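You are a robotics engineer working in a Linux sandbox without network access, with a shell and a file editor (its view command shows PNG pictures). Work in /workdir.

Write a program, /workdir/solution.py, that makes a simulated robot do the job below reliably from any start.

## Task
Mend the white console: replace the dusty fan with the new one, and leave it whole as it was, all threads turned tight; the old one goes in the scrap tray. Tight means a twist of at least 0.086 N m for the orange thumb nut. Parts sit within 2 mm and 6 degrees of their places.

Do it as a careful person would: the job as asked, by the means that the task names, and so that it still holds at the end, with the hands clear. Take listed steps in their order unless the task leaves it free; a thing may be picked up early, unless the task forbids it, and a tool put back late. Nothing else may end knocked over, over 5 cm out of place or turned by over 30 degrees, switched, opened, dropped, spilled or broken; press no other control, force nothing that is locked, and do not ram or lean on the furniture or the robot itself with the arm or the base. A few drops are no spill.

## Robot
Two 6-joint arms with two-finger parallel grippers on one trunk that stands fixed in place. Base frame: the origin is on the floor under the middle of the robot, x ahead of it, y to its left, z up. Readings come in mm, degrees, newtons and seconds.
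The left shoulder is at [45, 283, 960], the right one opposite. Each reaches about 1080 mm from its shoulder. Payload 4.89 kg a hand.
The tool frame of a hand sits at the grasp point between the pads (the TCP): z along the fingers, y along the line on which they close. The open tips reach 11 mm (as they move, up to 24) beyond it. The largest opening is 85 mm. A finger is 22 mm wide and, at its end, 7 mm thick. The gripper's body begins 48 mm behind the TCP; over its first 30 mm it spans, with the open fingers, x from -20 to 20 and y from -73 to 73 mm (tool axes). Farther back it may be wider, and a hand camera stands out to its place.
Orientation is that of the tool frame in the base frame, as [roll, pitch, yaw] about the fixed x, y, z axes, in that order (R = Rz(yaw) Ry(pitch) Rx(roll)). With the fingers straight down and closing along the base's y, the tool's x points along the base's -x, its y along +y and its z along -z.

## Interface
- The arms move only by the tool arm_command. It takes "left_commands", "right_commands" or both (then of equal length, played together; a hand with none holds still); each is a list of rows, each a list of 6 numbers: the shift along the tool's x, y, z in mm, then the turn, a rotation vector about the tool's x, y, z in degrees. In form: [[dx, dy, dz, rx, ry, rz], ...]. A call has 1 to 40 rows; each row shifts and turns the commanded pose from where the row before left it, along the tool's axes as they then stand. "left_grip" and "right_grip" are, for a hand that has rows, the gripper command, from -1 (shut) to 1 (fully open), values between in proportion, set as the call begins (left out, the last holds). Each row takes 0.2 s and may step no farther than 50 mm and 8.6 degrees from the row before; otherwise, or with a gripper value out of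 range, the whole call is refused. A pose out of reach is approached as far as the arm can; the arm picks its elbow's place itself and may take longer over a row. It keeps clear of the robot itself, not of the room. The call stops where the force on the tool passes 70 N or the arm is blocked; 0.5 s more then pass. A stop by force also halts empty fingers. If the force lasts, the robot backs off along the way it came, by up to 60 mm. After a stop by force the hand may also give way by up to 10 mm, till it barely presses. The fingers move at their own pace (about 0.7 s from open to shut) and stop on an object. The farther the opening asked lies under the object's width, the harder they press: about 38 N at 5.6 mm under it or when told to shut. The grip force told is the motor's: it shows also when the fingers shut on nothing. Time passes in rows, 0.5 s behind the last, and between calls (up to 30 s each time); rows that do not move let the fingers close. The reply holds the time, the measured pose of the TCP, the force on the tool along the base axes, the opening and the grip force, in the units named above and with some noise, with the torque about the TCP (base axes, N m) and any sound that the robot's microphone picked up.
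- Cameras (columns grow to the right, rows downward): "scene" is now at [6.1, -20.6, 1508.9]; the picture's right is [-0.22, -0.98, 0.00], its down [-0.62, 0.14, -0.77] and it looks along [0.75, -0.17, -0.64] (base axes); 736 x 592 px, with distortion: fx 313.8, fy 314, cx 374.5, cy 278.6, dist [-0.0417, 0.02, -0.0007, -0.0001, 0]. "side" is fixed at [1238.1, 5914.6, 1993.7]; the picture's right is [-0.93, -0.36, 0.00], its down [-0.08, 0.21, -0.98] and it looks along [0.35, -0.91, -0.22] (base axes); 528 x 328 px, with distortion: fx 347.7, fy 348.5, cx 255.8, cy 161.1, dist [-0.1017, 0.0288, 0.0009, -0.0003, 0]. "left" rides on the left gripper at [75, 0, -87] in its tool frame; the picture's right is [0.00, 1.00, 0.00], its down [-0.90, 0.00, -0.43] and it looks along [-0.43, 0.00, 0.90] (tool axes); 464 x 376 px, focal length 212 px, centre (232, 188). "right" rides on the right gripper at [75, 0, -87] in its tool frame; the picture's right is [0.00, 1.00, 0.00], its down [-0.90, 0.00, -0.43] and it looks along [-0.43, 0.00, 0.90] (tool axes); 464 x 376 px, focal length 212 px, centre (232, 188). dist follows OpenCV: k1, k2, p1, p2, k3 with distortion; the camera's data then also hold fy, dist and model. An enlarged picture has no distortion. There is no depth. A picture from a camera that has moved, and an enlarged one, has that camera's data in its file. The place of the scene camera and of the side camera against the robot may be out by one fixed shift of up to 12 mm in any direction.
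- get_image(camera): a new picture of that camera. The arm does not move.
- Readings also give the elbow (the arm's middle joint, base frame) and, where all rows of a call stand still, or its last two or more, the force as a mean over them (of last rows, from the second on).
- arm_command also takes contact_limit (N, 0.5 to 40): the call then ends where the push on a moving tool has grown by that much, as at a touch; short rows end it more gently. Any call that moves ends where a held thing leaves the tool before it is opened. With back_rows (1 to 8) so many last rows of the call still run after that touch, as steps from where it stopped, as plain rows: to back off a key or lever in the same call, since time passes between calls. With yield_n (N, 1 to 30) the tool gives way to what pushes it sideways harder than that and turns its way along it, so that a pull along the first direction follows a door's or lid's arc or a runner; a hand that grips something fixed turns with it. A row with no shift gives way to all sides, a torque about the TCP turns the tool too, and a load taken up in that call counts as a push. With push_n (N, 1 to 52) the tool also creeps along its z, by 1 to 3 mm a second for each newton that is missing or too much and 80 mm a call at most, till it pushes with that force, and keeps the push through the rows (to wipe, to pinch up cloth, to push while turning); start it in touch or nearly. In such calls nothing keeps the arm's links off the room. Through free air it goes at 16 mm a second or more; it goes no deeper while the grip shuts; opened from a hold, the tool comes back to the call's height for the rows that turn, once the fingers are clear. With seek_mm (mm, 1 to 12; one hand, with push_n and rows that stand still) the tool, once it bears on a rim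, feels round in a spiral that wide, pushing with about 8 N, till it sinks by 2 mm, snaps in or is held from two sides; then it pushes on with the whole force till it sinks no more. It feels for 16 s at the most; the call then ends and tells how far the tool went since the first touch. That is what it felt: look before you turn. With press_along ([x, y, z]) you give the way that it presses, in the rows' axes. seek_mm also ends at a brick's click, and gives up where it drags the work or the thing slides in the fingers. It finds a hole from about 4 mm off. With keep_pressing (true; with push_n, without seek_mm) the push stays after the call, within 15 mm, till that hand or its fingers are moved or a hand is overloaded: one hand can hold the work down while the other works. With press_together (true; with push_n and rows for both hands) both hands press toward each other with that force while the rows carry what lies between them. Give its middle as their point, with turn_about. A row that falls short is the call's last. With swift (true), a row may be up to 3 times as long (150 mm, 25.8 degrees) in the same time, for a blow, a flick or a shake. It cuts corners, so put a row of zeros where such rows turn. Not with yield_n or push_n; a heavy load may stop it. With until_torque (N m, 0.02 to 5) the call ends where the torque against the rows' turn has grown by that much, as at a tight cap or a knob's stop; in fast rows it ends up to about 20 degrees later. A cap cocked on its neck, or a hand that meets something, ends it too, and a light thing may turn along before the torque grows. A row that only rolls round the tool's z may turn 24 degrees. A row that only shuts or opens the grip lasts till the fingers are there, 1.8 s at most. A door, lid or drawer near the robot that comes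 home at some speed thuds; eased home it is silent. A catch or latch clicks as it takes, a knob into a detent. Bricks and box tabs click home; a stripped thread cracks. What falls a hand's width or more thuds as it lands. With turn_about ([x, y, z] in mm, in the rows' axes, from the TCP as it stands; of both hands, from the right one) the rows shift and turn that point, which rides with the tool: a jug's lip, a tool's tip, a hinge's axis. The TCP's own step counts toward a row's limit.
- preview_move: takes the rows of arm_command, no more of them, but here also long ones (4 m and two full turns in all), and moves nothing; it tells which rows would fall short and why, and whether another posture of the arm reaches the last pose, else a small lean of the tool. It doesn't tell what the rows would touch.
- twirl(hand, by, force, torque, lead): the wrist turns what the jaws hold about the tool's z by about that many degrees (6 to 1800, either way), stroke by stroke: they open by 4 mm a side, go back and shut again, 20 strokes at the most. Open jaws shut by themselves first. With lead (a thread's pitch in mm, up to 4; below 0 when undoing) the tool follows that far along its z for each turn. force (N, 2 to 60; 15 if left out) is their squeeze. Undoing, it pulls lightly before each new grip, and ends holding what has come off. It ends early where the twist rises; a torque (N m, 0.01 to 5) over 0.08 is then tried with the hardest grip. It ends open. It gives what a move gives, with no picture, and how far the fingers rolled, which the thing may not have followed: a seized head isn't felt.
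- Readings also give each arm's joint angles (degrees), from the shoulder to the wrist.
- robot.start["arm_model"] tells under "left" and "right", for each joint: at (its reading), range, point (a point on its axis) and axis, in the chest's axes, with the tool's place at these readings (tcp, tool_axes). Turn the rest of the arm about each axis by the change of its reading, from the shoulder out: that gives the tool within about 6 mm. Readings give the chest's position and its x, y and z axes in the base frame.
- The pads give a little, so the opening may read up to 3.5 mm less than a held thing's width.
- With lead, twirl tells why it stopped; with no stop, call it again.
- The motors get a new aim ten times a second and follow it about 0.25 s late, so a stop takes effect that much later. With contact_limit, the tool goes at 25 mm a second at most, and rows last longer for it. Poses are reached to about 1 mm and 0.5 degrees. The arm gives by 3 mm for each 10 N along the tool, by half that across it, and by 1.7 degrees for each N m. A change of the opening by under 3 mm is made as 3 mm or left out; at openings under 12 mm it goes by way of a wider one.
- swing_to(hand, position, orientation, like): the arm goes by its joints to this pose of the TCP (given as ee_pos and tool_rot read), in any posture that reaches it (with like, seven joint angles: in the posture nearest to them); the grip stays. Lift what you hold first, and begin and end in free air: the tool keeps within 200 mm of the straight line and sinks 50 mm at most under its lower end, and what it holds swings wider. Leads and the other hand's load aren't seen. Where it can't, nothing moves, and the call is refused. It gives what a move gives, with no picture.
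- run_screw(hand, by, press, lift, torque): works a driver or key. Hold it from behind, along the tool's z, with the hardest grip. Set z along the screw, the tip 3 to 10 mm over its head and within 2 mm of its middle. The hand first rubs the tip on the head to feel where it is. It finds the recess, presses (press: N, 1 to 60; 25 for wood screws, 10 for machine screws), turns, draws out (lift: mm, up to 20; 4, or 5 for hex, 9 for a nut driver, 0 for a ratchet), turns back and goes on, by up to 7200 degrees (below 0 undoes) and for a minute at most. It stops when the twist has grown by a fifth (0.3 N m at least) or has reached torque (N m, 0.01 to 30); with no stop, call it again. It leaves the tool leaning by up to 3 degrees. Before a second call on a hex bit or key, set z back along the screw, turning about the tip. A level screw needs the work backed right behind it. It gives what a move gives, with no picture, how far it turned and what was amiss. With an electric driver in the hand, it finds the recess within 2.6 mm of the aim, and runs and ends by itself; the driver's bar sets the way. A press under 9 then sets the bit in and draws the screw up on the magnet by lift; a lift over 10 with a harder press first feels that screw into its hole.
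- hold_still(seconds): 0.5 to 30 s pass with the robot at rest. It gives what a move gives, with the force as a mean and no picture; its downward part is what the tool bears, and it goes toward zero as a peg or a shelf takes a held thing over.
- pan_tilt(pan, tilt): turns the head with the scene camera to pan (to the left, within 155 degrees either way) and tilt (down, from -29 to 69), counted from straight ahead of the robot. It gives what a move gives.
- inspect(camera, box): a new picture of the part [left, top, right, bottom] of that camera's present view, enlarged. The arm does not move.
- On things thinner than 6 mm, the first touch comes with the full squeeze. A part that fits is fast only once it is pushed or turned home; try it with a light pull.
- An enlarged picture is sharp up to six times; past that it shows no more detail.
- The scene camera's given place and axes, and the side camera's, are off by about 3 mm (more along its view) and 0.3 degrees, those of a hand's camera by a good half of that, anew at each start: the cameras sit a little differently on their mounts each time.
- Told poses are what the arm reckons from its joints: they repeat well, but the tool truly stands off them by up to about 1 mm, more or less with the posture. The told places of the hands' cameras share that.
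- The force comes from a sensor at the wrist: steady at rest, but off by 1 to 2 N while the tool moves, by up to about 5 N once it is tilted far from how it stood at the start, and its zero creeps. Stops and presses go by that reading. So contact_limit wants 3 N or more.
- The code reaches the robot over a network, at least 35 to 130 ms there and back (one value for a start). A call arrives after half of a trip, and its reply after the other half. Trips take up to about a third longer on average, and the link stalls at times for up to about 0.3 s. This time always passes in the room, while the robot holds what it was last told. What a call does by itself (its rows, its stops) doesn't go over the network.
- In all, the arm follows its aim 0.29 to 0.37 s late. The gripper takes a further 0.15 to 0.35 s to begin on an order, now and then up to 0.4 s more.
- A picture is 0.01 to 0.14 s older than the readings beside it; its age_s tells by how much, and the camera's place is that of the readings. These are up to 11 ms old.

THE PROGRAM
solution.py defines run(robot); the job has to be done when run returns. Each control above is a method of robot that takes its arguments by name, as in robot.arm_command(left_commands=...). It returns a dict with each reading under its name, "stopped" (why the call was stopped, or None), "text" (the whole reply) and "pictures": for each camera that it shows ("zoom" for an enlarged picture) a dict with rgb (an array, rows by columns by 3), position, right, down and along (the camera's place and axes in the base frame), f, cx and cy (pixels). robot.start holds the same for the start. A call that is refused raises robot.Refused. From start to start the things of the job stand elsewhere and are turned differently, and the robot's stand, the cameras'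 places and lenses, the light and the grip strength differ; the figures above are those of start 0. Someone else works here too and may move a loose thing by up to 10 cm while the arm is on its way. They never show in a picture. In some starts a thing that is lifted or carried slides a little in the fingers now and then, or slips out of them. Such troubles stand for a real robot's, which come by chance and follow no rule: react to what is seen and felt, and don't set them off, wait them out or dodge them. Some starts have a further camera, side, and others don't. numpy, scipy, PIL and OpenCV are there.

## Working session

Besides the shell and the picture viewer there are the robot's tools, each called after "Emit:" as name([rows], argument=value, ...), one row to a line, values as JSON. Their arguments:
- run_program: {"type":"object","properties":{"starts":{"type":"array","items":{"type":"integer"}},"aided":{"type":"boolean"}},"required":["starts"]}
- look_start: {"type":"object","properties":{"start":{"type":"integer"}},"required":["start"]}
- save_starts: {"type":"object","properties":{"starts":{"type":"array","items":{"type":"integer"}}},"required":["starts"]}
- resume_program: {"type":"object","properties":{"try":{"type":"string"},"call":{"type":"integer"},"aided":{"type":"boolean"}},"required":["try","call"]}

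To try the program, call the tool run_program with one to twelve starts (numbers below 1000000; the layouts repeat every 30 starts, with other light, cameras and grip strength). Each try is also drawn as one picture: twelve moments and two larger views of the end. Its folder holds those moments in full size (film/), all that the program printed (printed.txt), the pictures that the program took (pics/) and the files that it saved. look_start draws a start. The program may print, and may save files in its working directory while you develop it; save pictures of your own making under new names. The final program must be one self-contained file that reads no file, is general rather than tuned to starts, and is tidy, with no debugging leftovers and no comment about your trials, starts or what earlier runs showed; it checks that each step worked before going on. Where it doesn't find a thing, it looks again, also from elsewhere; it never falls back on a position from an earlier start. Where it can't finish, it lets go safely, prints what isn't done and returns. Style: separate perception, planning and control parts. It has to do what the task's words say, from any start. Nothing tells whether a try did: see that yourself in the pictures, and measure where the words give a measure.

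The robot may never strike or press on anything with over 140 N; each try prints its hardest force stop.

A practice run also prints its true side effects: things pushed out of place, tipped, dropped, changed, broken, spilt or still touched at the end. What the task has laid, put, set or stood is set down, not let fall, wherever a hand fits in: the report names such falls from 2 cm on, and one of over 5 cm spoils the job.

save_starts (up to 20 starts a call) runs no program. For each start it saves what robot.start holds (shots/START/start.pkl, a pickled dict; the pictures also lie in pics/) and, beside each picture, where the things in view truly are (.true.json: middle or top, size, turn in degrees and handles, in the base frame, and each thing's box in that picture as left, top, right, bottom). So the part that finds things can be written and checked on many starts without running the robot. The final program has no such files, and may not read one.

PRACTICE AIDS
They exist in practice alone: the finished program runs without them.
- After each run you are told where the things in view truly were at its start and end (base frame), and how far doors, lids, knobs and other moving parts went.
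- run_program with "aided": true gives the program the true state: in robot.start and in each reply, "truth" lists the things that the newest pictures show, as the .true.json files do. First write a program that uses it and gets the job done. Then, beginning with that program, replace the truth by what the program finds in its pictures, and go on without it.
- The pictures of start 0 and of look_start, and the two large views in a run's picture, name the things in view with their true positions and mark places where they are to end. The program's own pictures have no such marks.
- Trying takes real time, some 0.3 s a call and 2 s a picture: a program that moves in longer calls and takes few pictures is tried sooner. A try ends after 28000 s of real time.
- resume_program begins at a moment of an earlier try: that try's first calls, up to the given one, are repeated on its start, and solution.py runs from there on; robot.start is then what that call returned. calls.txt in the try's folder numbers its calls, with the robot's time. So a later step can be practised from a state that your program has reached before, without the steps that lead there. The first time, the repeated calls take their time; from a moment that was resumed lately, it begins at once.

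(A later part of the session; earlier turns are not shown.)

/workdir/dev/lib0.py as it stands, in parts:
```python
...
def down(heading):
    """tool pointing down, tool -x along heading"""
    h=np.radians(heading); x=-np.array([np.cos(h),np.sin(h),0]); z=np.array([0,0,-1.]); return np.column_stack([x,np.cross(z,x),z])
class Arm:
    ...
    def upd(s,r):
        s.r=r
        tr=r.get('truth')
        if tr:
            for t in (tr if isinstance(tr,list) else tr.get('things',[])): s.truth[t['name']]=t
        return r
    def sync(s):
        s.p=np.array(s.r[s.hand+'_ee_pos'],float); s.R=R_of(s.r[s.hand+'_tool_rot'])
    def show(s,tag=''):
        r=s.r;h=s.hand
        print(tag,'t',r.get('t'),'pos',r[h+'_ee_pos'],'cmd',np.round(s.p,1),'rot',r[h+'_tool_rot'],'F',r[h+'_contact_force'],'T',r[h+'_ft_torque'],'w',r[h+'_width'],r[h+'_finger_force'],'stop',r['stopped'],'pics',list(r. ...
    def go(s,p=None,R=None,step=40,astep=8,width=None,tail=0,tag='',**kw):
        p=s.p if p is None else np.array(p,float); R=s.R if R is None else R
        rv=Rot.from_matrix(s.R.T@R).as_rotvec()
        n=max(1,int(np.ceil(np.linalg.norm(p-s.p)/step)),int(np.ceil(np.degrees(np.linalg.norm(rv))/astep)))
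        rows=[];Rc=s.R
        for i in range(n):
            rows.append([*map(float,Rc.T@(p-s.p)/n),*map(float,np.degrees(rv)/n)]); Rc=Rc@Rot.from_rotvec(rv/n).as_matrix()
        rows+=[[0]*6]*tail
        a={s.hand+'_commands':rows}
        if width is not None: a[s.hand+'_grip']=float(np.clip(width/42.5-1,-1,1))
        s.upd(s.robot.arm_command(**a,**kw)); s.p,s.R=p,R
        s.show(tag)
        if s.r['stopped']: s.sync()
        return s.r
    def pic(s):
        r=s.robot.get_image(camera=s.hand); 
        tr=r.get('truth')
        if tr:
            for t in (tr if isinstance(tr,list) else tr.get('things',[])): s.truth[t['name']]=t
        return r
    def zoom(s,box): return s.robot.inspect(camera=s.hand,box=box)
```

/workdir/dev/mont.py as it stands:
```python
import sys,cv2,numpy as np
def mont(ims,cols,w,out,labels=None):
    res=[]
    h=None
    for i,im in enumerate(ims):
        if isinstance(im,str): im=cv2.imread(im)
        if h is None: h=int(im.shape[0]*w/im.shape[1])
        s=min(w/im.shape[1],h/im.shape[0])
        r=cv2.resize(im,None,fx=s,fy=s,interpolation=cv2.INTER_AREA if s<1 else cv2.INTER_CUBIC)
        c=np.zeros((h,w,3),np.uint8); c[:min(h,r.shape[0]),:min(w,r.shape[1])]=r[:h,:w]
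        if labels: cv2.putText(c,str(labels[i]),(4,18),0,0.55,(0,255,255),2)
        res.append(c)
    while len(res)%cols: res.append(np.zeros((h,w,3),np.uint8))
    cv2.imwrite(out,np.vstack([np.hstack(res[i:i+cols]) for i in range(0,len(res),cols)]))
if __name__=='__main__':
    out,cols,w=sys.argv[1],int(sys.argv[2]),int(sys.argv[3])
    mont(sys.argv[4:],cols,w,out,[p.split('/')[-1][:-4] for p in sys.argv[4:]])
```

Emit:
run_program(starts=[0], aided=true)

```text
start 0: the program ran to its end; ended at 10 s after 11 calls; force stops 0; side effects: none; picture: runs/004_start0/film.png
truly, at the start (base frame, mm): new fan middle [489.0, -18.0, 757.0], turned -169.0 degrees; fan hatch middle [711.0, -110.0, 821.0], turned -45.0 degrees; scrap top [626.0, 110.0, 754.0], turned -45.0 degrees; yellow small plug middle [534.0, 252.0, 749.0], turned 135.0 degrees; blue flat plug middle [512.0, 285.0, 749.0], turned 135.0 degrees; purple small plug middle [478.0, 304.0, 749.0], turned 135.0 degrees; scrap tray middle [626.0, 110.0, 762.0], turned -45.0 degrees; red flat plug middle [457.0, 337.0, 749.0], turned 135.0 degrees; yellow lead middle [633.0, 352.0, 747.0]; blue lead middle [614.0, 386.0, 747.0]; purple lead middle [578.0, 404.0, 747.0]; green small plug middle [423.0, 357.0, 749.0], turned 135.0 degrees; lead mat middle [582.0, 408.0, 742.0], turned -45.0 degrees; red lead middle [559.0, 438.0, 747.0]; white console middle [711.0, -110.0, 784.0], turned -45.0 degrees; green lead middle [523.0, 457.0, 747.0]
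truly, at the end (base frame, mm): new fan middle [489.0, -18.0, 757.0], turned -169.0 degrees; fan hatch middle [711.0, -110.0, 821.0], turned -45.0 degrees; scrap top [626.0, 110.0, 754.0], turned -45.0 degrees; white console middle [711.0, -110.0, 784.0], turned -45.0 degrees; console work board middle [732.0, -88.0, 749.0], turned -45.0 degrees; scrap tray middle [626.0, 110.0, 762.0], turned -45.0 degrees; yellow small plug middle [534.0, 252.0, 749.0], turned 135.0 degrees; blue flat plug middle [512.0, 285.0, 749.0], turned 135.0 degrees; purple small plug middle [478.0, 304.0, 749.0], turned 135.0 degrees; red flat plug middle [457.0, 337.0, 749.0], turned 135.0 degrees; yellow lead middle [633.0, 352.0, 747.0]; blue lead middle [614.0, 386.0, 747.0]; purple lead middle [578.0, 404.0, 747.0]; green small plug middle [423.0, 357.0, 749.0], turned 135.0 degrees; lead mat middle [582.0, 408.0, 742.0], turned -45.0 degrees; red lead middle [559.0, 438.0, 747.0]
scrap", "top": [626.0, 110.0, 754.0], "size": [109.0, 99.0], "yaw": -45.0}, "yellow small plug": {"name": "yellow small plug", "centre": [534.0, 252.0, 749.0], "size": [12.0, 8.0, 28.0], "yaw": 135.0, "tilt": 90, "foot_top_z": [745.0, 752.0]}, "blue flat plug": {"name": "blue flat plug", "centre": [512.0, 285.0, 749.0], "size": [16.0, 8.0, 33.0], "yaw": 135.0, "tilt": 90, "foot_top_z": [745.0, 753.0]}, "purple small plug": {"name": "purple small plug", "centre": [478.0, 304.0, 749.0], "size": [12.0, 8.0, 28.0], "yaw": 135.0, "tilt": 90, "foot_top_z": [745.0, 752.0]}, "scrap tray": {"name": "scrap tray", "centre": [626.0, 110.0, 762.0], "size": [115.0, 105.0, 25.0], "yaw": -45.0, "tilt": 0, "foot_top_z": [750.0, 775.0]}, "red flat plug": {"name": "red flat plug", "centre": [457.0, 337.0, 749.0], "size": [16.0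, 8.0, 33.0], "yaw": 135.0, "tilt": 90, "foot_top_z": [745.0, 753.0]}, "yellow lead": {"name": "yellow lead", "centre": [633.0, 352.0, 747.0], "corners": [[548.0, 267.0, 749.0], [548.0, 267.0, 749.0], [719.0, 438.0, 749.0], [719.0, 438.0, 749.0]], "top_z": 749.0}, "blue lead": {"name": "blue lead", "centre": [614.0, 386.0, 747.0], "corners": [[528.0, 301.0, 749.0], [699.0, 472.0, 749.0], [699.0, 472.0, 749.0], [528.0, 301.0, 749.0]], "top_z": 749.0}, "purple lead": {"name": "purple lead", "centre": [578.0, 404.0, 747.0], "corners": [[492.0, 318.0, 749.0], [492.0, 318.0, 749.0], [663.0, 489.0, 749.0], [663.0, 489.0, 749.0]], "top_z": 749.0}, "green small plug": {"name": "green small plug", "centre": [423.0, 357.0, 749.0], "size": [12.0, 8.0, 28.0], "yaw": 135.0, "tilt": 90, "foot_top_z": [745.0, 752.0]}, "lead mat": {"name": "lead mat", "centre": [582.0, 408.0, 742.0], "size": [190.0, 366.0, 5.0], "yaw": -45.0, "tilt": 0, "foot_top_z": [740.0, 745.0]}, "red lead": {"name": "red lead", "centre": [559.0, 438.0, 747.0], "corners": [[473.0, 353.0, 749.0], [644.0, 524.0, 749.0], [644.0, 524.0, 749.0], [473.0, 353.0, 749.0]], "top_z": 749.0}, "white console": {"name": "white console", "centre": [711.0, -110.0, 784.0], "size": [250.0, 180.0, 68.0], "yaw": -45.0, "tilt": 0, "foot_top_z": [750.0, 818.0]}, "green lead": {"name": "green lead", "centre": [523.0, 457.0, 747.0], "corners": [[438.0, 371.0, 749.0], [438.0, 371.0, 749.0], [609.0, 542.0, 749.0], [609.0, 542.0, 749.0]], "top_z": 749.0}, "console work board": {"name": "console work board", "centre": [732.0, -88.0, 749.0], "size": [700.0, 300.0, 19.0], "yaw": -45.0, "tilt": 0, "foot_top_z": [740.0, 759.0]}}
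```

```bash
cd /workdir; head -c 7000 runs/004_start0/printed.txt | cut -c1-400; ls runs/004_start0/pics/*.png;  python3 dev/mont.py dev/t.png 3 560 $(ls runs/004_start0/pics/*.png | tail -5) $(ls runs/004_start0/film/*|tail -1)
```

```text
<class 'list'>
 t 2.2 pos [710.4, -108.9, 999.8] cmd [ 711. -110. 1000.] rot [-179.8, 0.1, 135.1] F [0.0, -0.2, -0.2] T [0.04, 0.0, 0.01] w 85.3 0.2 stop None pics []
t: 2.2
left_ee_pos: [552.0, 230.0, 1032.2]
left_tool_rot: [-180.0, 0.0, 180.0]
left_contact_force: [0.1, 0.4, -0.2]
left_ft_torque: [-0.05, 0.03, 0.0]
left_width: 85.3
left_finger_force: 0.0
left_joint angles: [6.4, 4.5, 0.0, 101.7, 106.2, 90.0, 6.4]
left_elbow: [92.0, 409.0, 1384.1]
right_ee_pos: [710.4, -108.9, 999.8]
right_tool_rot: [-179.8, 0.1, 135.1]
right_contact_force: [0.0, -0.2, -0.2]
right_ft_torque: [0.04, 0.0, 0.01]
right_width: 85.3
right_finger_force: 0.2
right_joint angles: [14.9, 31.9, 0.0, 69.7, 101.5, 90.2, 59.8]
right_elbow: [275.1, -355.1, 1321.0]
right joints allow a turn about the tool's z of: [110.0, -230.0]
chest position: [0.2, 0.0, 960.1]
chest axes: [[1.0, 0.0002, -0.0001], [-0.0002, 1.0, -0.0002], [0.0001, 0.0002, 1.0]]
head pan, tilt: [-12.6, 39.8]
dict_keys(['stopped', 'text', 't', 'left_ee_pos', 'left_tool_rot', 'left_contact_force', 'left_ft_torque', 'left_width', 'left_finger_force', 'left_joint angles', 'left_elbow', 'right_ee_pos', 'right_tool_rot', 'right_contact_force', 'right_ft_torque', 'right_width', 'right_finger_force', 'right_joint angles', 'right_elbow', "right joints allow a turn about the tool's z of", 'chest position', 'che
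taken dict_keys(['stopped', 'text', 'taken', 'truth', 'pictures'])
 t 3.6 pos [710.6, -109.6, 900.1] cmd [ 711. -110.  900.] rot [180.0, -0.1, 135.1] F [-0.2, 0.0, 0.0] T [0.0, -0.02, 0.01] w 85.3 0.0 stop None pics []
 t 5.6 pos [710.7, -109.7, 850.7] cmd [ 711. -110.  850.] rot [-179.9, -0.2, 135.1] F [0.0, -0.3, 0.3] T [0.04, 0.0, 0.04] w 40.1 0.2 stop None pics []
 t 7.1 pos [710.8, -109.8, 842.1] cmd [ 711. -110.  842.] rot [-179.9, -0.2, 135.1] F [0.0, -0.6, 0.1] T [0.07, 0.01, 0.01] w 40.1 0.0 stop None pics []
 t 8.3 pos [710.8, -109.5, 839.9] cmd [ 711. -110.  815.] rot [-179.9, -0.1, 135.1] F [0.3, -0.8, 0.7] T [0.1, 0.04, 0.01] w 40.1 0.1 stop stopped in row 3 (right hand): the force on the tool changed by as much as was asked; the commanded pose now lies on the row's line, as far along as the tool got pics []
t: 8.3
left_ee_pos: [551.9, 229.8, 1032.3]
left_tool_rot: [-180.0, 0.0, 180.0]
left_contact_force: [0.0, -0.4, 0.3]
left_ft_torque: [0.05, 0.02, 0.0]
left_width: 85.3
left_finger_force: 0.0
left_joint angles: [6.4, 4.5, 0.0, 101.7, 106.2, 90.0, 6.4]
left_elbow: [92.0, 409.0, 1384.1]
right_ee_pos: [710.8, -109.5, 839.9]
right_tool_rot: [-179.9, -0.1, 135.1]
right_contact_force: [0.3, -0.8, 0.7]
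right_ft_torque: [0.1, 0.04, 0.01]
right_width: 40.1
right_finger_force: 0.1
right_joint angles: [14.8, 40.1, 0.0, 81.1, 121.1, 89.9, 59.7]
right_elbow: [322.9, -344.0, 1285.0]
right joints allow a turn about the tool's z of: [110.0, -230.0]
chest position: [0.1, -0.2, 960.1]
chest axes: [[1.0, 0.0, 0.0], [0.0, 1.0, 0.0], [0.0, 0.0, 1.0]]
head pan, tilt: [-12.6, 39.8]
stopped in row 3 (right hand): the force on the tool changed by as much as was asked; the commanded pose now lies on the row's line, as far along as the tool got
 t 9.6 pos [710.6, -109.4, 841.8] cmd [ 710.8 -109.5  841.9] rot [-179.9, -0.2, 135.1] F [-0.3, -0.2, -0.3] T [0.02, -0.04, -0.01] w 40.1 0.1 stop None pics []
{"new fan": {"name": "new fan", "centre": [489.0, -18.0, 757.0], "size": [60.0, 60.0, 15.0], "yaw": -169.0, "tilt": 0, "foot_top_z": [750.0, 765.0]}, "fan hatch": {"name": "fan hatch", "centre": [711.0, -110.0, 821.0], "size": [130.0, 130.0, 18.0], "yaw": -45.0, "tilt": 0, "foot_top_z": [812.0, 830.0]}, "scrap": {"name": "scrap", "top": [626.0, 110.0, 754.0], "size": [109.0, 99.0], "yaw": -45.0}, 
runs/004_start0/pics/000_left.png
runs/004_start0/pics/000_right.png
runs/004_start0/pics/000_scene.png
runs/004_start0/pics/000_side.png
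runs/004_start0/pics/002_right.png
runs/004_start0/pics/004_right.png
runs/004_start0/pics/005_zoom.png
runs/004_start0/pics/008_right.png
runs/004_start0/pics/012_right.png
```

View /workdir/dev/t.png

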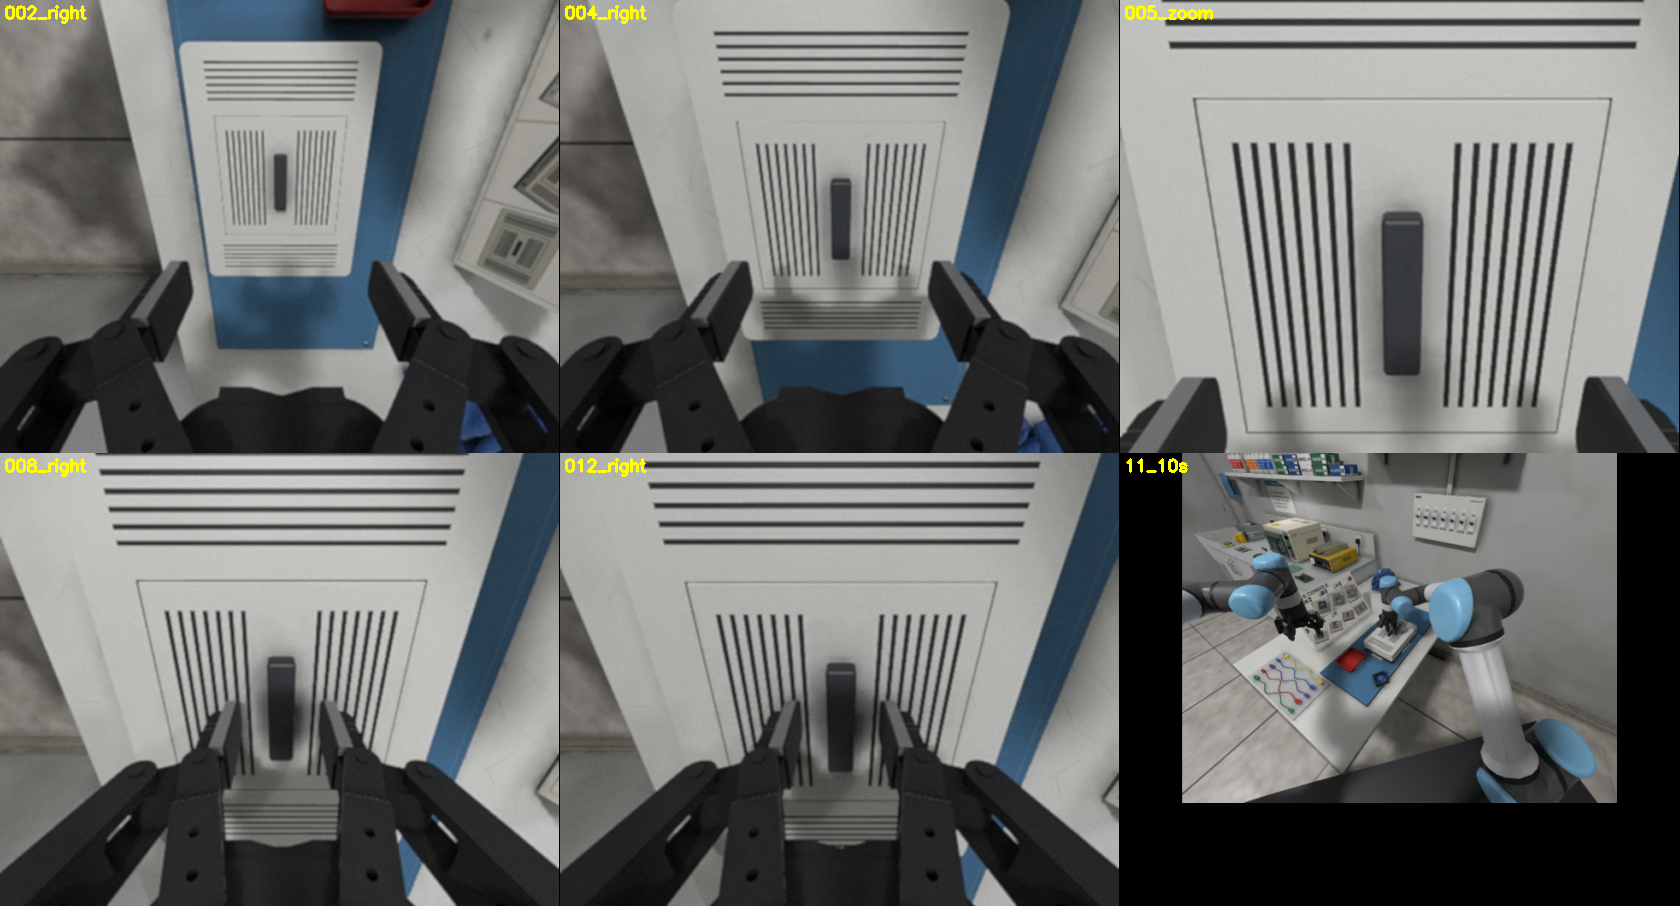

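```bash
cd /workdir; cat >> dev/lib0.py <<'E'
def tr(a,*keys):
    for n,t in a.truth.items():
        if any(k in n for k in keys): print('   TRUE',{k:v for k,v in t.items()})
class Fr:
    def __init__(s,c,yaw):
        s.c=np.array([c[0],c[1],0.]); s.yaw=yaw
        s.u=np.array([np.cos(np.radians(yaw)),np.sin(np.radians(yaw)),0]); s.v=np.array([-s.u[1],s.u[0],0])
    def __call__(s,U,V,z): return s.c+U*s.u+V*s.v+np.array([0,0,z])
E
cat dev/lib0.py - > solution.py <<'E'
def run(robot):
    a=Arm(robot,'right')
    P=Fr([711,-110],-45); R=down(-45)
    a.go(P(0,0,900),R,width=35)
    a.go(P(0,0,843),R,tail=1)
    a.go(width=0,tag='grip')
    a.go(P(0,0,853),step=3,tail=3,tag='lift'); a.pic()
    a.go(P(0,0,900),tail=3,tag='lift'); 
    a.go(P(250,-40,900));
    a.go(P(250,-40,790));
    a.go(P(250,-40,770),contact_limit=4,step=3)
    a.go(width=35)
    a.go(P(250,-40,900));a.pic()
    a.go(P(0,0,900),width=85); a.pic(); a.zoom([116,60,348,248])
    tr(a,'hatch','filter','nut','guard','fan')
    print(list(a.truth))
E
```

```text
(no output)
```

Emit:
run_program(starts=[0], aided=true)

```text
start 0: the program ran to its end; ended at 21 s after 15 calls; force stops 0; side effects: none; picture: runs/005_start0/film.png
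truly, at the start (base frame, mm): new fan middle [489.0, -18.0, 757.0], turned -169.0 degrees; fan hatch middle [711.0, -110.0, 821.0], turned -45.0 degrees; scrap top [626.0, 110.0, 754.0], turned -45.0 degrees; yellow small plug middle [534.0, 252.0, 749.0], turned 135.0 degrees; blue flat plug middle [512.0, 285.0, 749.0], turned 135.0 degrees; purple small plug middle [478.0, 304.0, 749.0], turned 135.0 degrees; scrap tray middle [626.0, 110.0, 762.0], turned -45.0 degrees; red flat plug middle [457.0, 337.0, 749.0], turned 135.0 degrees; yellow lead middle [633.0, 352.0, 747.0]; blue lead middle [614.0, 386.0, 747.0]; purple lead middle [578.0, 404.0, 747.0]; green small plug middle [423.0, 357.0, 749.0], turned 135.0 degrees; lead mat middle [582.0, 408.0, 742.0], turned -45.0 degrees; red lead middle [559.0, 438.0, 747.0]; white console middle [711.0, -110.0, 784.0], turned -45.0 degrees; green lead middle [523.0, 457.0, 747.0]
truly, at the end (base frame, mm): new fan middle [489.0, -18.0, 757.0], turned -169.0 degrees; dust filter middle [711.0, -110.0, 807.0], turned -45.0 degrees; fan hatch middle [859.0, -315.0, 759.0], turned -45.0 degrees; scrap top [626.0, 110.0, 754.0], turned -45.0 degrees; white console middle [711.0, -110.0, 784.0], turned -45.0 degrees; console work board middle [732.0, -88.0, 749.0], turned -45.0 degrees; scrap tray middle [626.0, 110.0, 762.0], turned -45.0 degrees; yellow small plug middle [534.0, 252.0, 749.0], turned 135.0 degrees; blue flat plug middle [512.0, 285.0, 749.0], turned 135.0 degrees; purple small plug middle [478.0, 304.0, 749.0], turned 135.0 degrees; red flat plug middle [457.0, 337.0, 749.0], turned 135.0 degrees; yellow lead middle [633.0, 352.0, 747.0]; blue lead middle [614.0, 386.0, 747.0]; purple lead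 middle [578.0, 404.0, 747.0]; green small plug middle [423.0, 357.0, 749.0], turned 135.0 degrees; lead mat middle [582.0, 408.0, 742.0], turned -45.0 degrees
7, -0.03, 0.01] w 35.7 0.2 stop None pics []
 t 5.3 pos [710.6, -109.7, 843.0] cmd [ 711. -110.  843.] rot [179.9, -0.1, 135.2] F [-0.7, -0.3, -0.1] T [0.04, -0.1, 0.02] w 35.7 0.0 stop None pics []
grip t 6.8 pos [710.8, -109.4, 843.0] cmd [ 711. -110.  843.] rot [179.8, -0.1, 135.2] F [0.5, 1.6, -0.3] T [0.15, -0.09, 0.06] w 13.9 37.7 stop None pics []
lift t 8.9 pos [710.6, -109.2, 852.6] cmd [ 711. -110.  853.] rot [179.9, -0.1, 135.2] F [0.0, -1.2, -1.1] T [0.18, 0.0, 0.0] w 13.9 37.4 stop None pics []
lift t 10.8 pos [710.7, -109.3, 900.4] cmd [ 711. -110.  900.] rot [179.9, -0.1, 135.2] F [-0.2, -0.1, -1.7] T [0.02, -0.05, 0.02] w 13.9 37.8 stop None pics []
 t 12.9 pos [858.9, -314.6, 899.9] cmd [ 859.5 -315.1  900. ] rot [179.9, -0.2, 135.2] F [-0.3, -0.3, -1.1] T [0.04, -0.05, 0.0] w 13.9 37.6 stop None pics []
 t 14.2 pos [859.3, -313.8, 790.2] cmd [ 859.5 -315.1  790. ] rot [179.9, -0.1, 135.2] F [-0.2, -0.3, -0.7] T [0.05, -0.04, 0.01] w 13.9 37.8 stop None pics []
 t 15.9 pos [859.5, -314.6, 780.6] cmd [ 859.5 -315.1  770. ] rot [179.9, -0.1, 135.2] F [0.1, -0.8, -0.4] T [0.1, -0.03, -0.01] w 13.9 37.6 stop stopped in row 5 (right hand): the force on the tool changed by as much as was asked; the commanded pose now lies on the row's line, as far along as the tool got pics []
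 t 17.2 pos [859.4, -314.6, 780.6] cmd [ 859.5 -314.6  780.6] rot [179.9, -0.1, 135.2] F [0.0, -0.7, 0.2] T [0.1, -0.01, 0.01] w 34.7 0.0 stop None pics []
 t 18.6 pos [859.4, -314.7, 899.4] cmd [ 859.5 -315.1  900. ] rot [179.9, -0.1, 135.2] F [-0.2, -0.7, -0.6] T [0.11, -0.02, -0.01] w 34.7 0.2 stop None pics []
 t 20.8 pos [711.2, -108.9, 899.5] cmd [ 711. -110.  900.] rot [179.8, 0.0, 135.1] F [0.4, -0.7, 0.1] T [0.1, 0.04, 0.0] w 84.7 0.0 stop None pics []
   TRUE {'name': 'new fan', 'centre': [489.0, -18.0, 757.0], 'size': [60.0, 60.0, 15.0], 'yaw': -169.0, 'tilt': 0, 'foot_top_z': [750.0, 765.0]}
   TRUE {'name': 'fan hatch', 'centre': [859.0, -315.0, 759.0], 'size': [130.0, 130.0, 18.0], 'yaw': -45.0, 'tilt': 0, 'foot_top_z': [750.0, 768.0]}
   TRUE {'name': 'dust filter', 'centre': [711.0, -110.0, 807.0], 'size': [119.0, 119.0, 14.0], 'yaw': -45.0, 'tilt': 0, 'foot_top_z': [800.0, 814.0]}
['new fan', 'fan hatch', 'scrap', 'yellow small plug', 'blue flat plug', 'purple small plug', 'scrap tray', 'red flat plug', 'yellow lead', 'blue lead', 'purple lead', 'green small plug', 'lead mat', 'red lead', 'white console', 'green lead', 'console work board', 'dust filter']
```

```bash
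cd /workdir; python3 dev/mont.py dev/t.png 2 600 $(ls runs/005_start0/pics/*.png | tail -4)
```

```text
(no output)
```

View /workdir/dev/t.png

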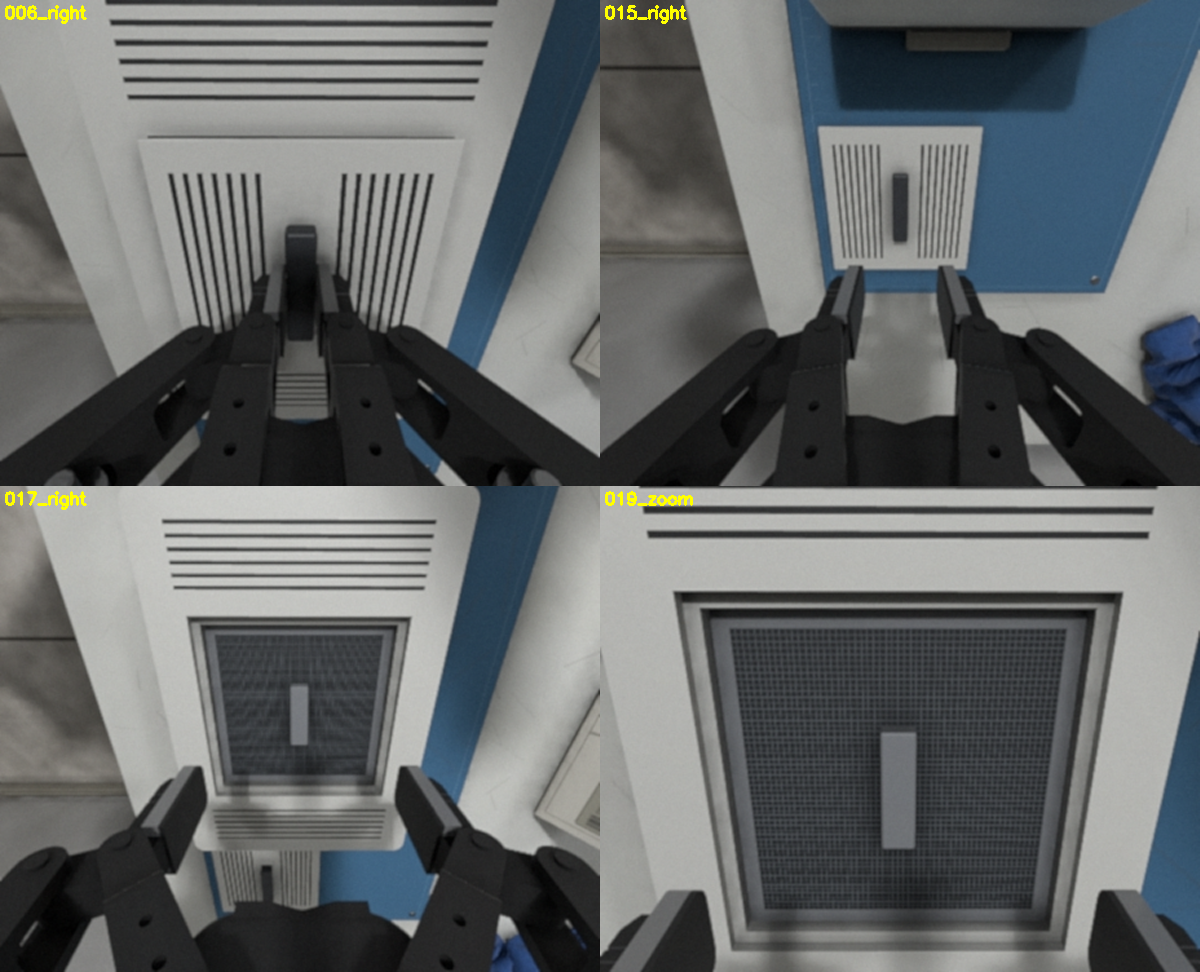

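```bash
cd /workdir; cat dev/lib0.py - > solution.py <<'E'
def run(robot):
    a=Arm(robot,'right')
    P=Fr([711,-110],-45); R=down(-45)
    a.go(P(0,0,845),R,width=35)
    a.go(P(0,0,815),step=3,contact_limit=3,tag='touch')
    a.go(P(0,0,a.p[2]+3),tail=1)
    a.go(width=0,tag='grip')
    a.go(P(0,0,853),step=5,tail=3,tag='lift'); a.pic()
    a.go(P(0,0,900),tail=3,tag='lift'); 
    a.go(P(250,105,900));
    a.go(P(250,105,790));
    a.go(P(250,105,765),contact_limit=4,step=3)
    a.go(width=35)
    a.go(P(250,105,900));a.pic()
    a.go(P(0,0,900),width=85); a.pic(); a.zoom([116,60,348,248])
    a.go(P(0,0,850),width=85); a.pic(); a.zoom([140,130,324,280])
    a.go(P(40,0,850),width=85); a.pic(); a.zoom([140,50,324,200])
    tr(a,'hatch','filter','nut','guard','fan')
    print(list(a.truth))
E
```

```text
(no output)
```

Emit:
resume_program(try="005_start0", call=15, aided=true)

```text
start 0: the program ran to its end; ended at 45 s after 22 calls; force stops 0; side effects: gc console is still touched; picture: runs/006_start0/film.png
truly, at the start (base frame, mm): new fan middle [489.0, -18.0, 757.0], turned -169.0 degrees; fan hatch middle [711.0, -110.0, 821.0], turned -45.0 degrees; scrap top [626.0, 110.0, 754.0], turned -45.0 degrees; yellow small plug middle [534.0, 252.0, 749.0], turned 135.0 degrees; blue flat plug middle [512.0, 285.0, 749.0], turned 135.0 degrees; purple small plug middle [478.0, 304.0, 749.0], turned 135.0 degrees; scrap tray middle [626.0, 110.0, 762.0], turned -45.0 degrees; red flat plug middle [457.0, 337.0, 749.0], turned 135.0 degrees; yellow lead middle [633.0, 352.0, 747.0]; blue lead middle [614.0, 386.0, 747.0]; purple lead middle [578.0, 404.0, 747.0]; green small plug middle [423.0, 357.0, 749.0], turned 135.0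 degrees; lead mat middle [582.0, 408.0, 742.0], turned -45.0 degrees; red lead middle [559.0, 438.0, 747.0]; white console middle [711.0, -110.0, 784.0], turned -45.0 degrees; green lead middle [523.0, 457.0, 747.0]
truly, at the end (base frame, mm): new fan middle [489.0, -18.0, 757.0], turned -169.0 degrees; fan guard middle [711.0, -110.0, 796.0], turned -45.0 degrees; orange thumb nut middle [675.0, -110.0, 798.0], turned -45.0 degrees; orange thumb nut middle [746.0, -110.0, 798.0], turned -45.0 degrees; fan hatch middle [859.0, -315.0, 759.0], turned -45.0 degrees; dusty fan middle [711.0, -110.0, 783.0], turned -45.0 degrees; scrap top [626.0, 110.0, 754.0], turned -45.0 degrees; white console middle [711.0, -110.0, 784.0], turned -45.0 degrees; console work board middle [732.0, -88.0, 749.0], turned -45.0 degrees; scrap tray middle [626.0, 110.0, 762.0], turned -45.0 degrees; yellow small plug middle [534.0, 252.0, 749.0], turned 135.0 degrees; blue flat plug middle [512.0, 285.0, 749.0], turned 135.0 degrees; purple small plug middle [478.0, 304.0, 749.0], turned 135.0 degrees; red flat plug middle [457.0, 337.0, 749.0], turned 135.0 degrees; yellow lead middle [633.0, 352.0, 747.0]; blue lead middle [614.0, 386.0, 747.0]
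] T [0.08, -0.03, 0.0] w 11.9 37.9 stop None pics []
 t 35.4 pos [942.6, -204.7, 789.5] cmd [ 962.  -212.5  790. ] rot [179.7, 0.1, 134.6] F [-0.1, -0.5, -0.4] T [0.08, -0.02, 0.0] w 11.9 37.5 stop None pics []
 t 36.8 pos [942.4, -204.3, 783.8] cmd [ 962.  -212.5  765. ] rot [179.8, 0.1, 134.6] F [-0.2, -0.2, -0.7] T [0.02, -0.01, 0.01] w 11.9 38.2 stop stopped in row 4 (right hand): the force on the tool changed by as much as was asked; the commanded pose now lies on the row's line, as far along as the tool got pics []
 t 38.1 pos [942.4, -204.3, 783.8] cmd [ 942.4 -204.3  783.8] rot [179.8, 0.1, 134.6] F [-0.3, -0.3, -0.6] T [0.03, -0.05, 0.01] w 34.7 0.1 stop None pics []
 t 39.2 pos [953.6, -209.3, 852.6] cmd [ 962.  -212.5  900. ] rot [179.5, 0.2, 134.7] F [0.5, -0.6, -1.3] T [0.09, 0.06, -0.02] w 34.7 0.1 stop None pics []
 t 41.7 pos [701.8, -108.1, 851.7] cmd [ 711. -110.  900.] rot [179.5, 0.5, 135.1] F [1.2, -0.2, -0.4] T [0.04, 0.19, 0.01] w 85.3 0.1 stop None pics []
 t 43.0 pos [702.0, -107.5, 803.6] cmd [ 711. -110.  850.] rot [180.0, 0.3, 135.1] F [-0.4, 0.4, 6.3] T [-0.16, 0.35, -0.02] w 85.7 2.0 stop None pics []
 t 44.2 pos [729.8, -134.6, 803.8] cmd [ 739.3 -138.3  850. ] rot [-179.9, 0.1, 134.8] F [-3.6, 4.6, 10.7] T [-0.4, 0.55, -0.36] w 85.7 1.3 stop None pics []
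   TRUE {'name': 'new fan', 'centre': [489.0, -18.0, 757.0], 'size': [60.0, 60.0, 15.0], 'yaw': -169.0, 'tilt': 0, 'foot_top_z': [750.0, 765.0]}
   TRUE {'name': 'dust filter', 'centre': [942.0, -204.0, 757.0], 'size': [119.0, 119.0, 14.0], 'yaw': -45.0, 'tilt': 0, 'foot_top_z': [750.0, 764.0]}
   TRUE {'name': 'fan hatch', 'centre': [859.0, -315.0, 759.0], 'size': [130.0, 130.0, 18.0], 'yaw': -45.0, 'tilt': 0, 'foot_top_z': [750.0, 768.0]}
   TRUE {'name': 'fan guard', 'centre': [711.0, -110.0, 796.0], 'size': [62.0, 62.0, 10.0], 'yaw': -45.0, 'tilt': 0, 'foot_top_z': [791.0, 801.0]}
   TRUE {'name': 'orange thumb nut', 'centre': [746.0, -110.0, 798.0], 'size': [16.0, 16.0, 10.0], 'yaw': -45.0, 'tilt': 0, 'foot_top_z': [793.0, 803.0]}
   TRUE {'name': 'dusty fan', 'centre': [711.0, -110.0, 783.0], 'size': [60.0, 60.0, 15.0], 'yaw': -45.0, 'tilt': 0, 'foot_top_z': [776.0, 791.0]}
['new fan', 'dust filter', 'fan hatch', 'scrap', 'white console', 'console work board', 'scrap tray', 'yellow small plug', 'blue flat plug', 'purple small plug', 'red flat plug', 'yellow lead', 'blue lead', 'purple lead', 'green small plug', 'lead mat', 'fan guard', 'orange thumb nut', 'dusty fan']
```

```bash
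cd /workdir; cut -c1-200 runs/006_start0/printed.txt | head -10; python3 dev/mont.py dev/t.png 3 600 $(ls runs/006_start0/pics/*.png | tail -8)
```

```text
 t 22.8 pos [710.8, -109.7, 844.6] cmd [ 711. -110.  845.] rot [-179.6, 0.1, 134.7] F [0.2, -0.6, 0.1] T [0.08, 0.03, 0.01] w 35.7 0.0 stop None pics []
touch t 24.9 pos [710.9, -110.2, 828.3] cmd [ 711. -110.  815.] rot [-179.6, 0.1, 134.7] F [0.3, 0.1, -0.1] T [0.05, 0.05, 0.01] w 35.7 0.2 stop stopped in row 8 (right hand): the force on the tool ch
 t 26.0 pos [710.9, -110.1, 831.4] cmd [ 711.  -110.   831.3] rot [-179.6, 0.1, 134.7] F [-0.2, -0.6, -0.9] T [0.09, -0.03, -0.01] w 35.7 0.0 stop None pics []
grip t 27.6 pos [710.9, -110.1, 831.4] cmd [ 711.  -110.   831.3] rot [-179.6, 0.1, 134.6] F [-0.3, -0.6, -0.9] T [0.04, -0.02, -0.02] w 11.9 37.8 stop None pics []
lift t 29.9 pos [710.9, -110.4, 852.2] cmd [ 711. -110.  853.] rot [-179.6, 0.1, 134.7] F [0.1, -0.5, -0.8] T [0.05, 0.01, -0.02] w 11.9 37.3 stop None pics []
lift t 31.7 pos [711.1, -110.2, 899.7] cmd [ 711. -110.  900.] rot [-179.6, 0.1, 134.6] F [-0.2, -1.2, -1.3] T [0.17, -0.03, -0.01] w 11.9 37.3 stop None pics []
 t 34.0 pos [941.5, -205.1, 899.4] cmd [ 962.  -212.5  900. ] rot [179.8, 0.1, 134.6] F [-0.2, -0.7, -0.3] T [0.08, -0.03, 0.0] w 11.9 37.9 stop None pics []
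 t 35.4 pos [942.6, -204.7, 789.5] cmd [ 962.  -212.5  790. ] rot [179.7, 0.1, 134.6] F [-0.1, -0.5, -0.4] T [0.08, -0.02, 0.0] w 11.9 37.5 stop None pics []
 t 36.8 pos [942.4, -204.3, 783.8] cmd [ 962.  -212.5  765. ] rot [179.8, 0.1, 134.6] F [-0.2, -0.2, -0.7] T [0.02, -0.01, 0.01] w 11.9 38.2 stop stopped in row 4 (right hand): the force on the tool c
 t 38.1 pos [942.4, -204.3, 783.8] cmd [ 942.4 -204.3  783.8] rot [179.8, 0.1, 134.6] F [-0.3, -0.3, -0.6] T [0.03, -0.05, 0.01] w 34.7 0.1 stop None pics []
```

View /workdir/dev/t.png

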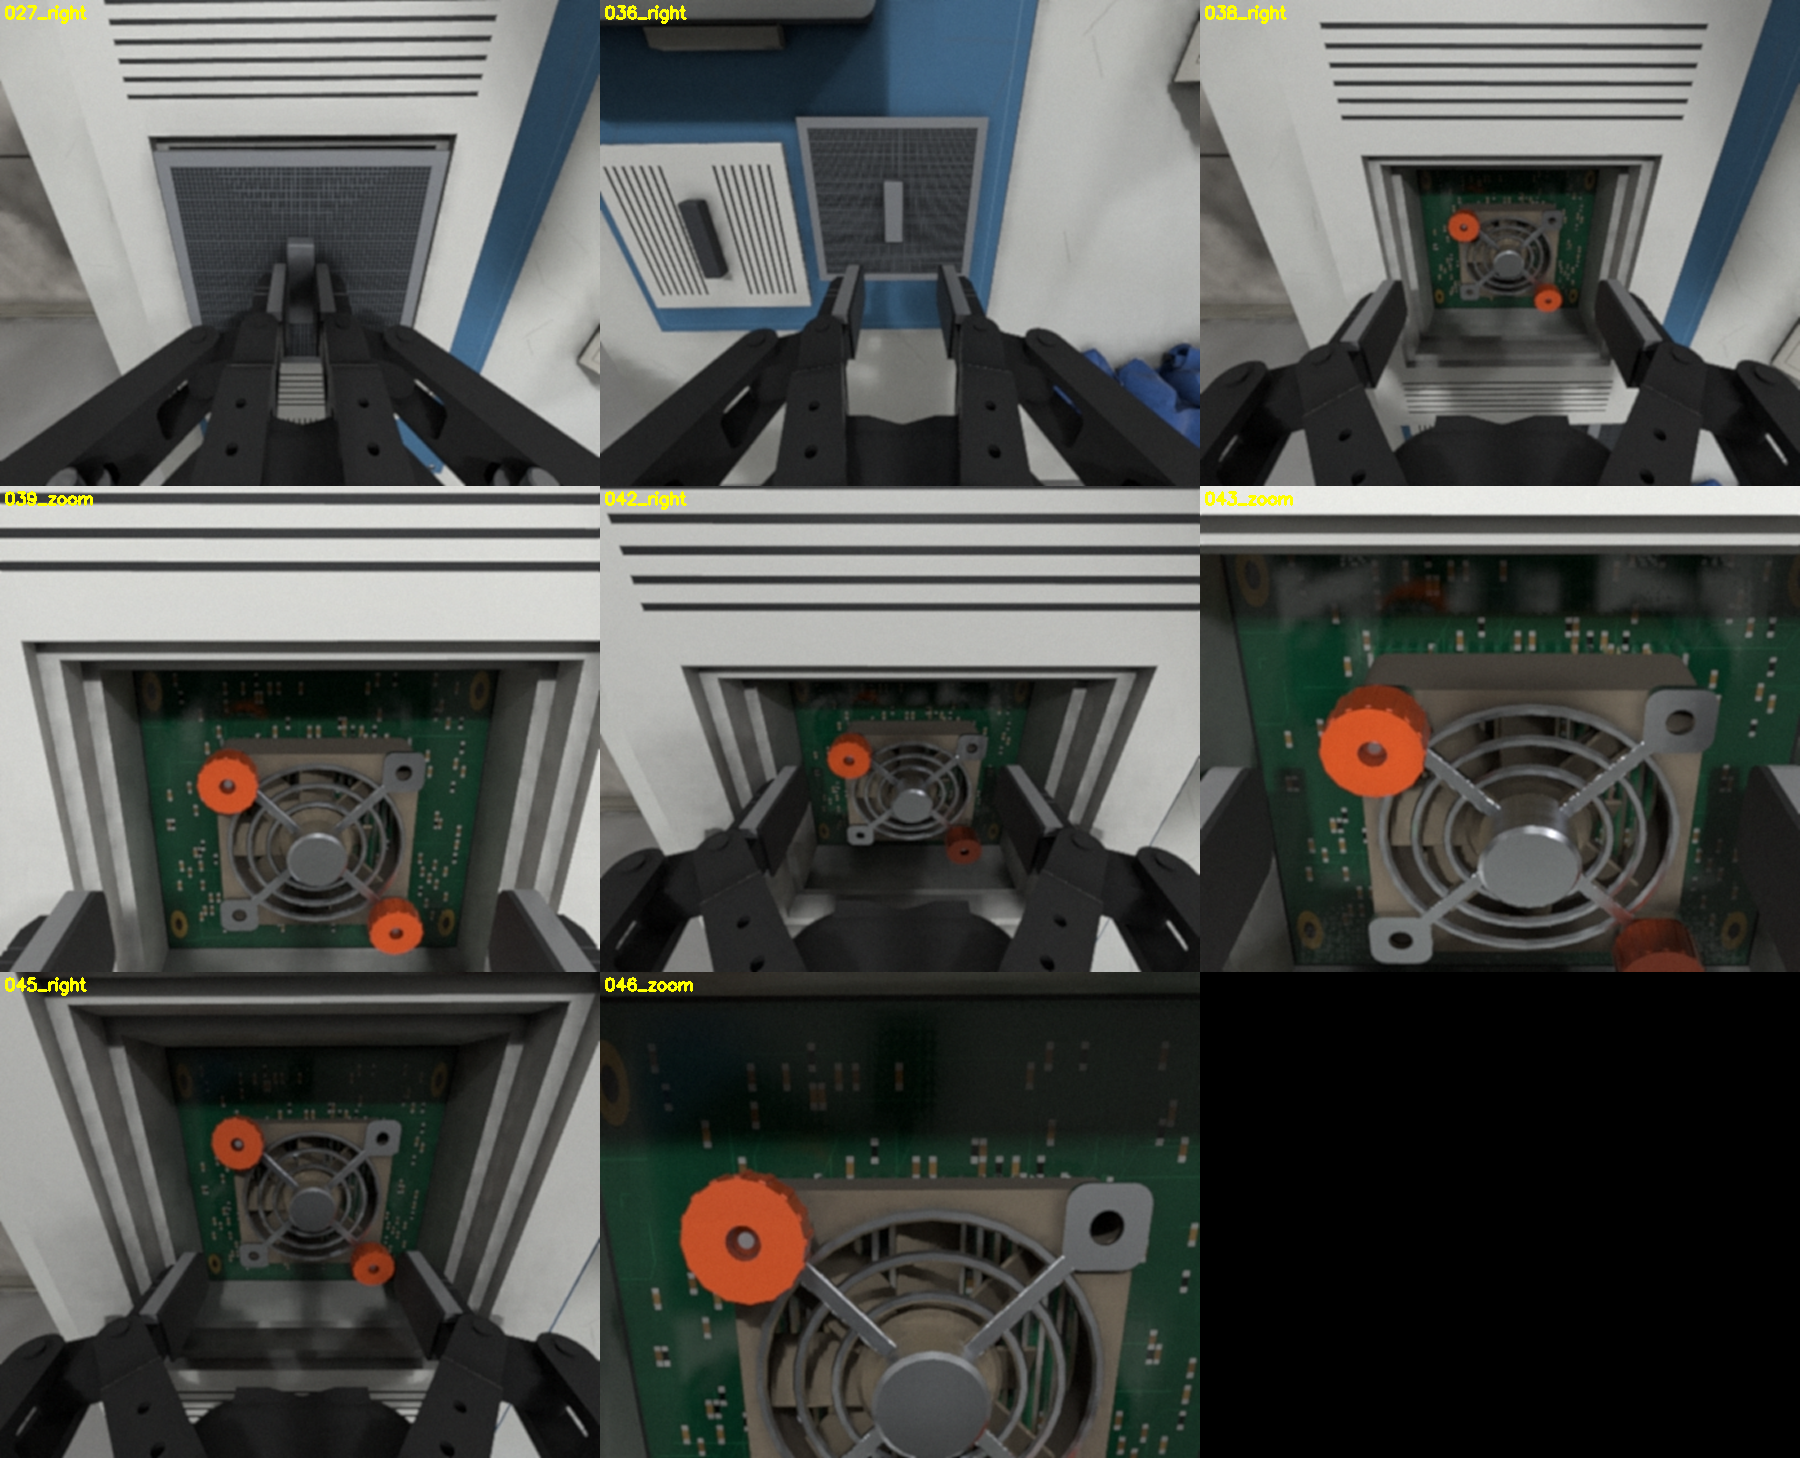

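```bash
cd /workdir; sed -n 26,40p runs/006_start0/calls.txt | cut -c1-100; python3 - <<'E'
s=open('dev/lib0.py').read()
s=s.replace("""        p=s.p if p is None else np.array(p,float); R=s.R if R is None else R
""","""        if p is not None or R is not None: s.sync()
        p=s.p if p is None else np.array(p,float); R=s.R if R is None else R
""")
s=s.replace("""        print(tag,'t',r.get('t'),'pos',r[h+'_ee_pos'],'cmd',np.round(s.p,1),'rot',r[h+'_tool_rot'],'F',r[h+'_contact_force'],'T',r[h+'_ft_torque'],'w',r[h+'_width'],r[h+'_finger_force'],'stop',r['stopped'],'pics',list(r.get('pictures',{})))""",
"""        if tag: print(tag,'t',r.get('t'),r[h+'_ee_pos'],'e',np.round(r[h+'_ee_pos']-s.p,1),r[h+'_tool_rot'],'F',r[h+'_contact_force'],'T',r[h+'_ft_torque'],'w',r[h+'_width'],r[h+'_finger_force'],(r['stopped'] or '')[:30], s.extra())
    def extra(s):
        return [l for l in s.r['text'].split('\\n') if not l.startswith(('t:','left_','right_','chest','head pan','right joints','left joints','stopped in row'))]
    def fine(s,p,R,n=2,tag=''):
        for i in range(n): s.go(p,R,tail=1,tag=tag)""")
s=s.replace("for t in (tr if isinstance(tr,list) else tr.get('things',[])): s.truth[t['name']]=t","s.take(tr)")
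s=s.replace("    def sync(s):","""    def take(s,tr):
        k=0
        for t in tr:
            n=t['name']
            if 'nut' in n: n+=str(k); k+=1
            s.truth[n]=t
    def sync(s):""")
s=s.replace("print('   TRUE',{k:v for k,v in t.items()})","print('   TRUE',n,t.get('centre'),t.get('yaw'),t.get('tilt'),t.get('foot_top_z'),{k:v for k,v in t.items() if k not in ('name','centre','yaw','tilt','foot_top_z','size')})")
open('dev/lib0.py','w').write(s)
E
cat dev/lib0.py - > solution.py <<'E'
def run(robot):
    a=Arm(robot,'right')
    P=Fr([711,-110],-45); R=down(-45)
    a.go(P(-25,-25,845),R,width=26)
    a.fine(P(-25,-25,835),R,4,'fine')
    a.go(P(-25,-25,810),step=2,contact_limit=3,tag='touch')
    a.go(P(-25,-25,a.p[2]+2),tail=1,tag='up')
    a.pic(); a.zoom([170,170,294,270])
    a.go(width=14,tag='grip',tail=3)
    a.zoom([170,170,294,270])
    for by in (-180,-720,-1800):
        a.upd(robot.twirl(hand='right',by=by,force=30,lead=-0.7)); a.show('twirl'); a.pic(); tr(a,'nut')
    a.zoom([170,170,294,270])
E
```

```text
26 38.1 s arm_command
27 39.2 s arm_command
28 39.3 s get_image
29 41.7 s arm_command
30 41.8 s get_image
31 41.9 s inspect
32 43.0 s arm_command
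33 43.1 s get_image
34 43.2 s inspect
35 44.2 s arm_command
36 44.4 s get_image
37 44.5 s inspect
```

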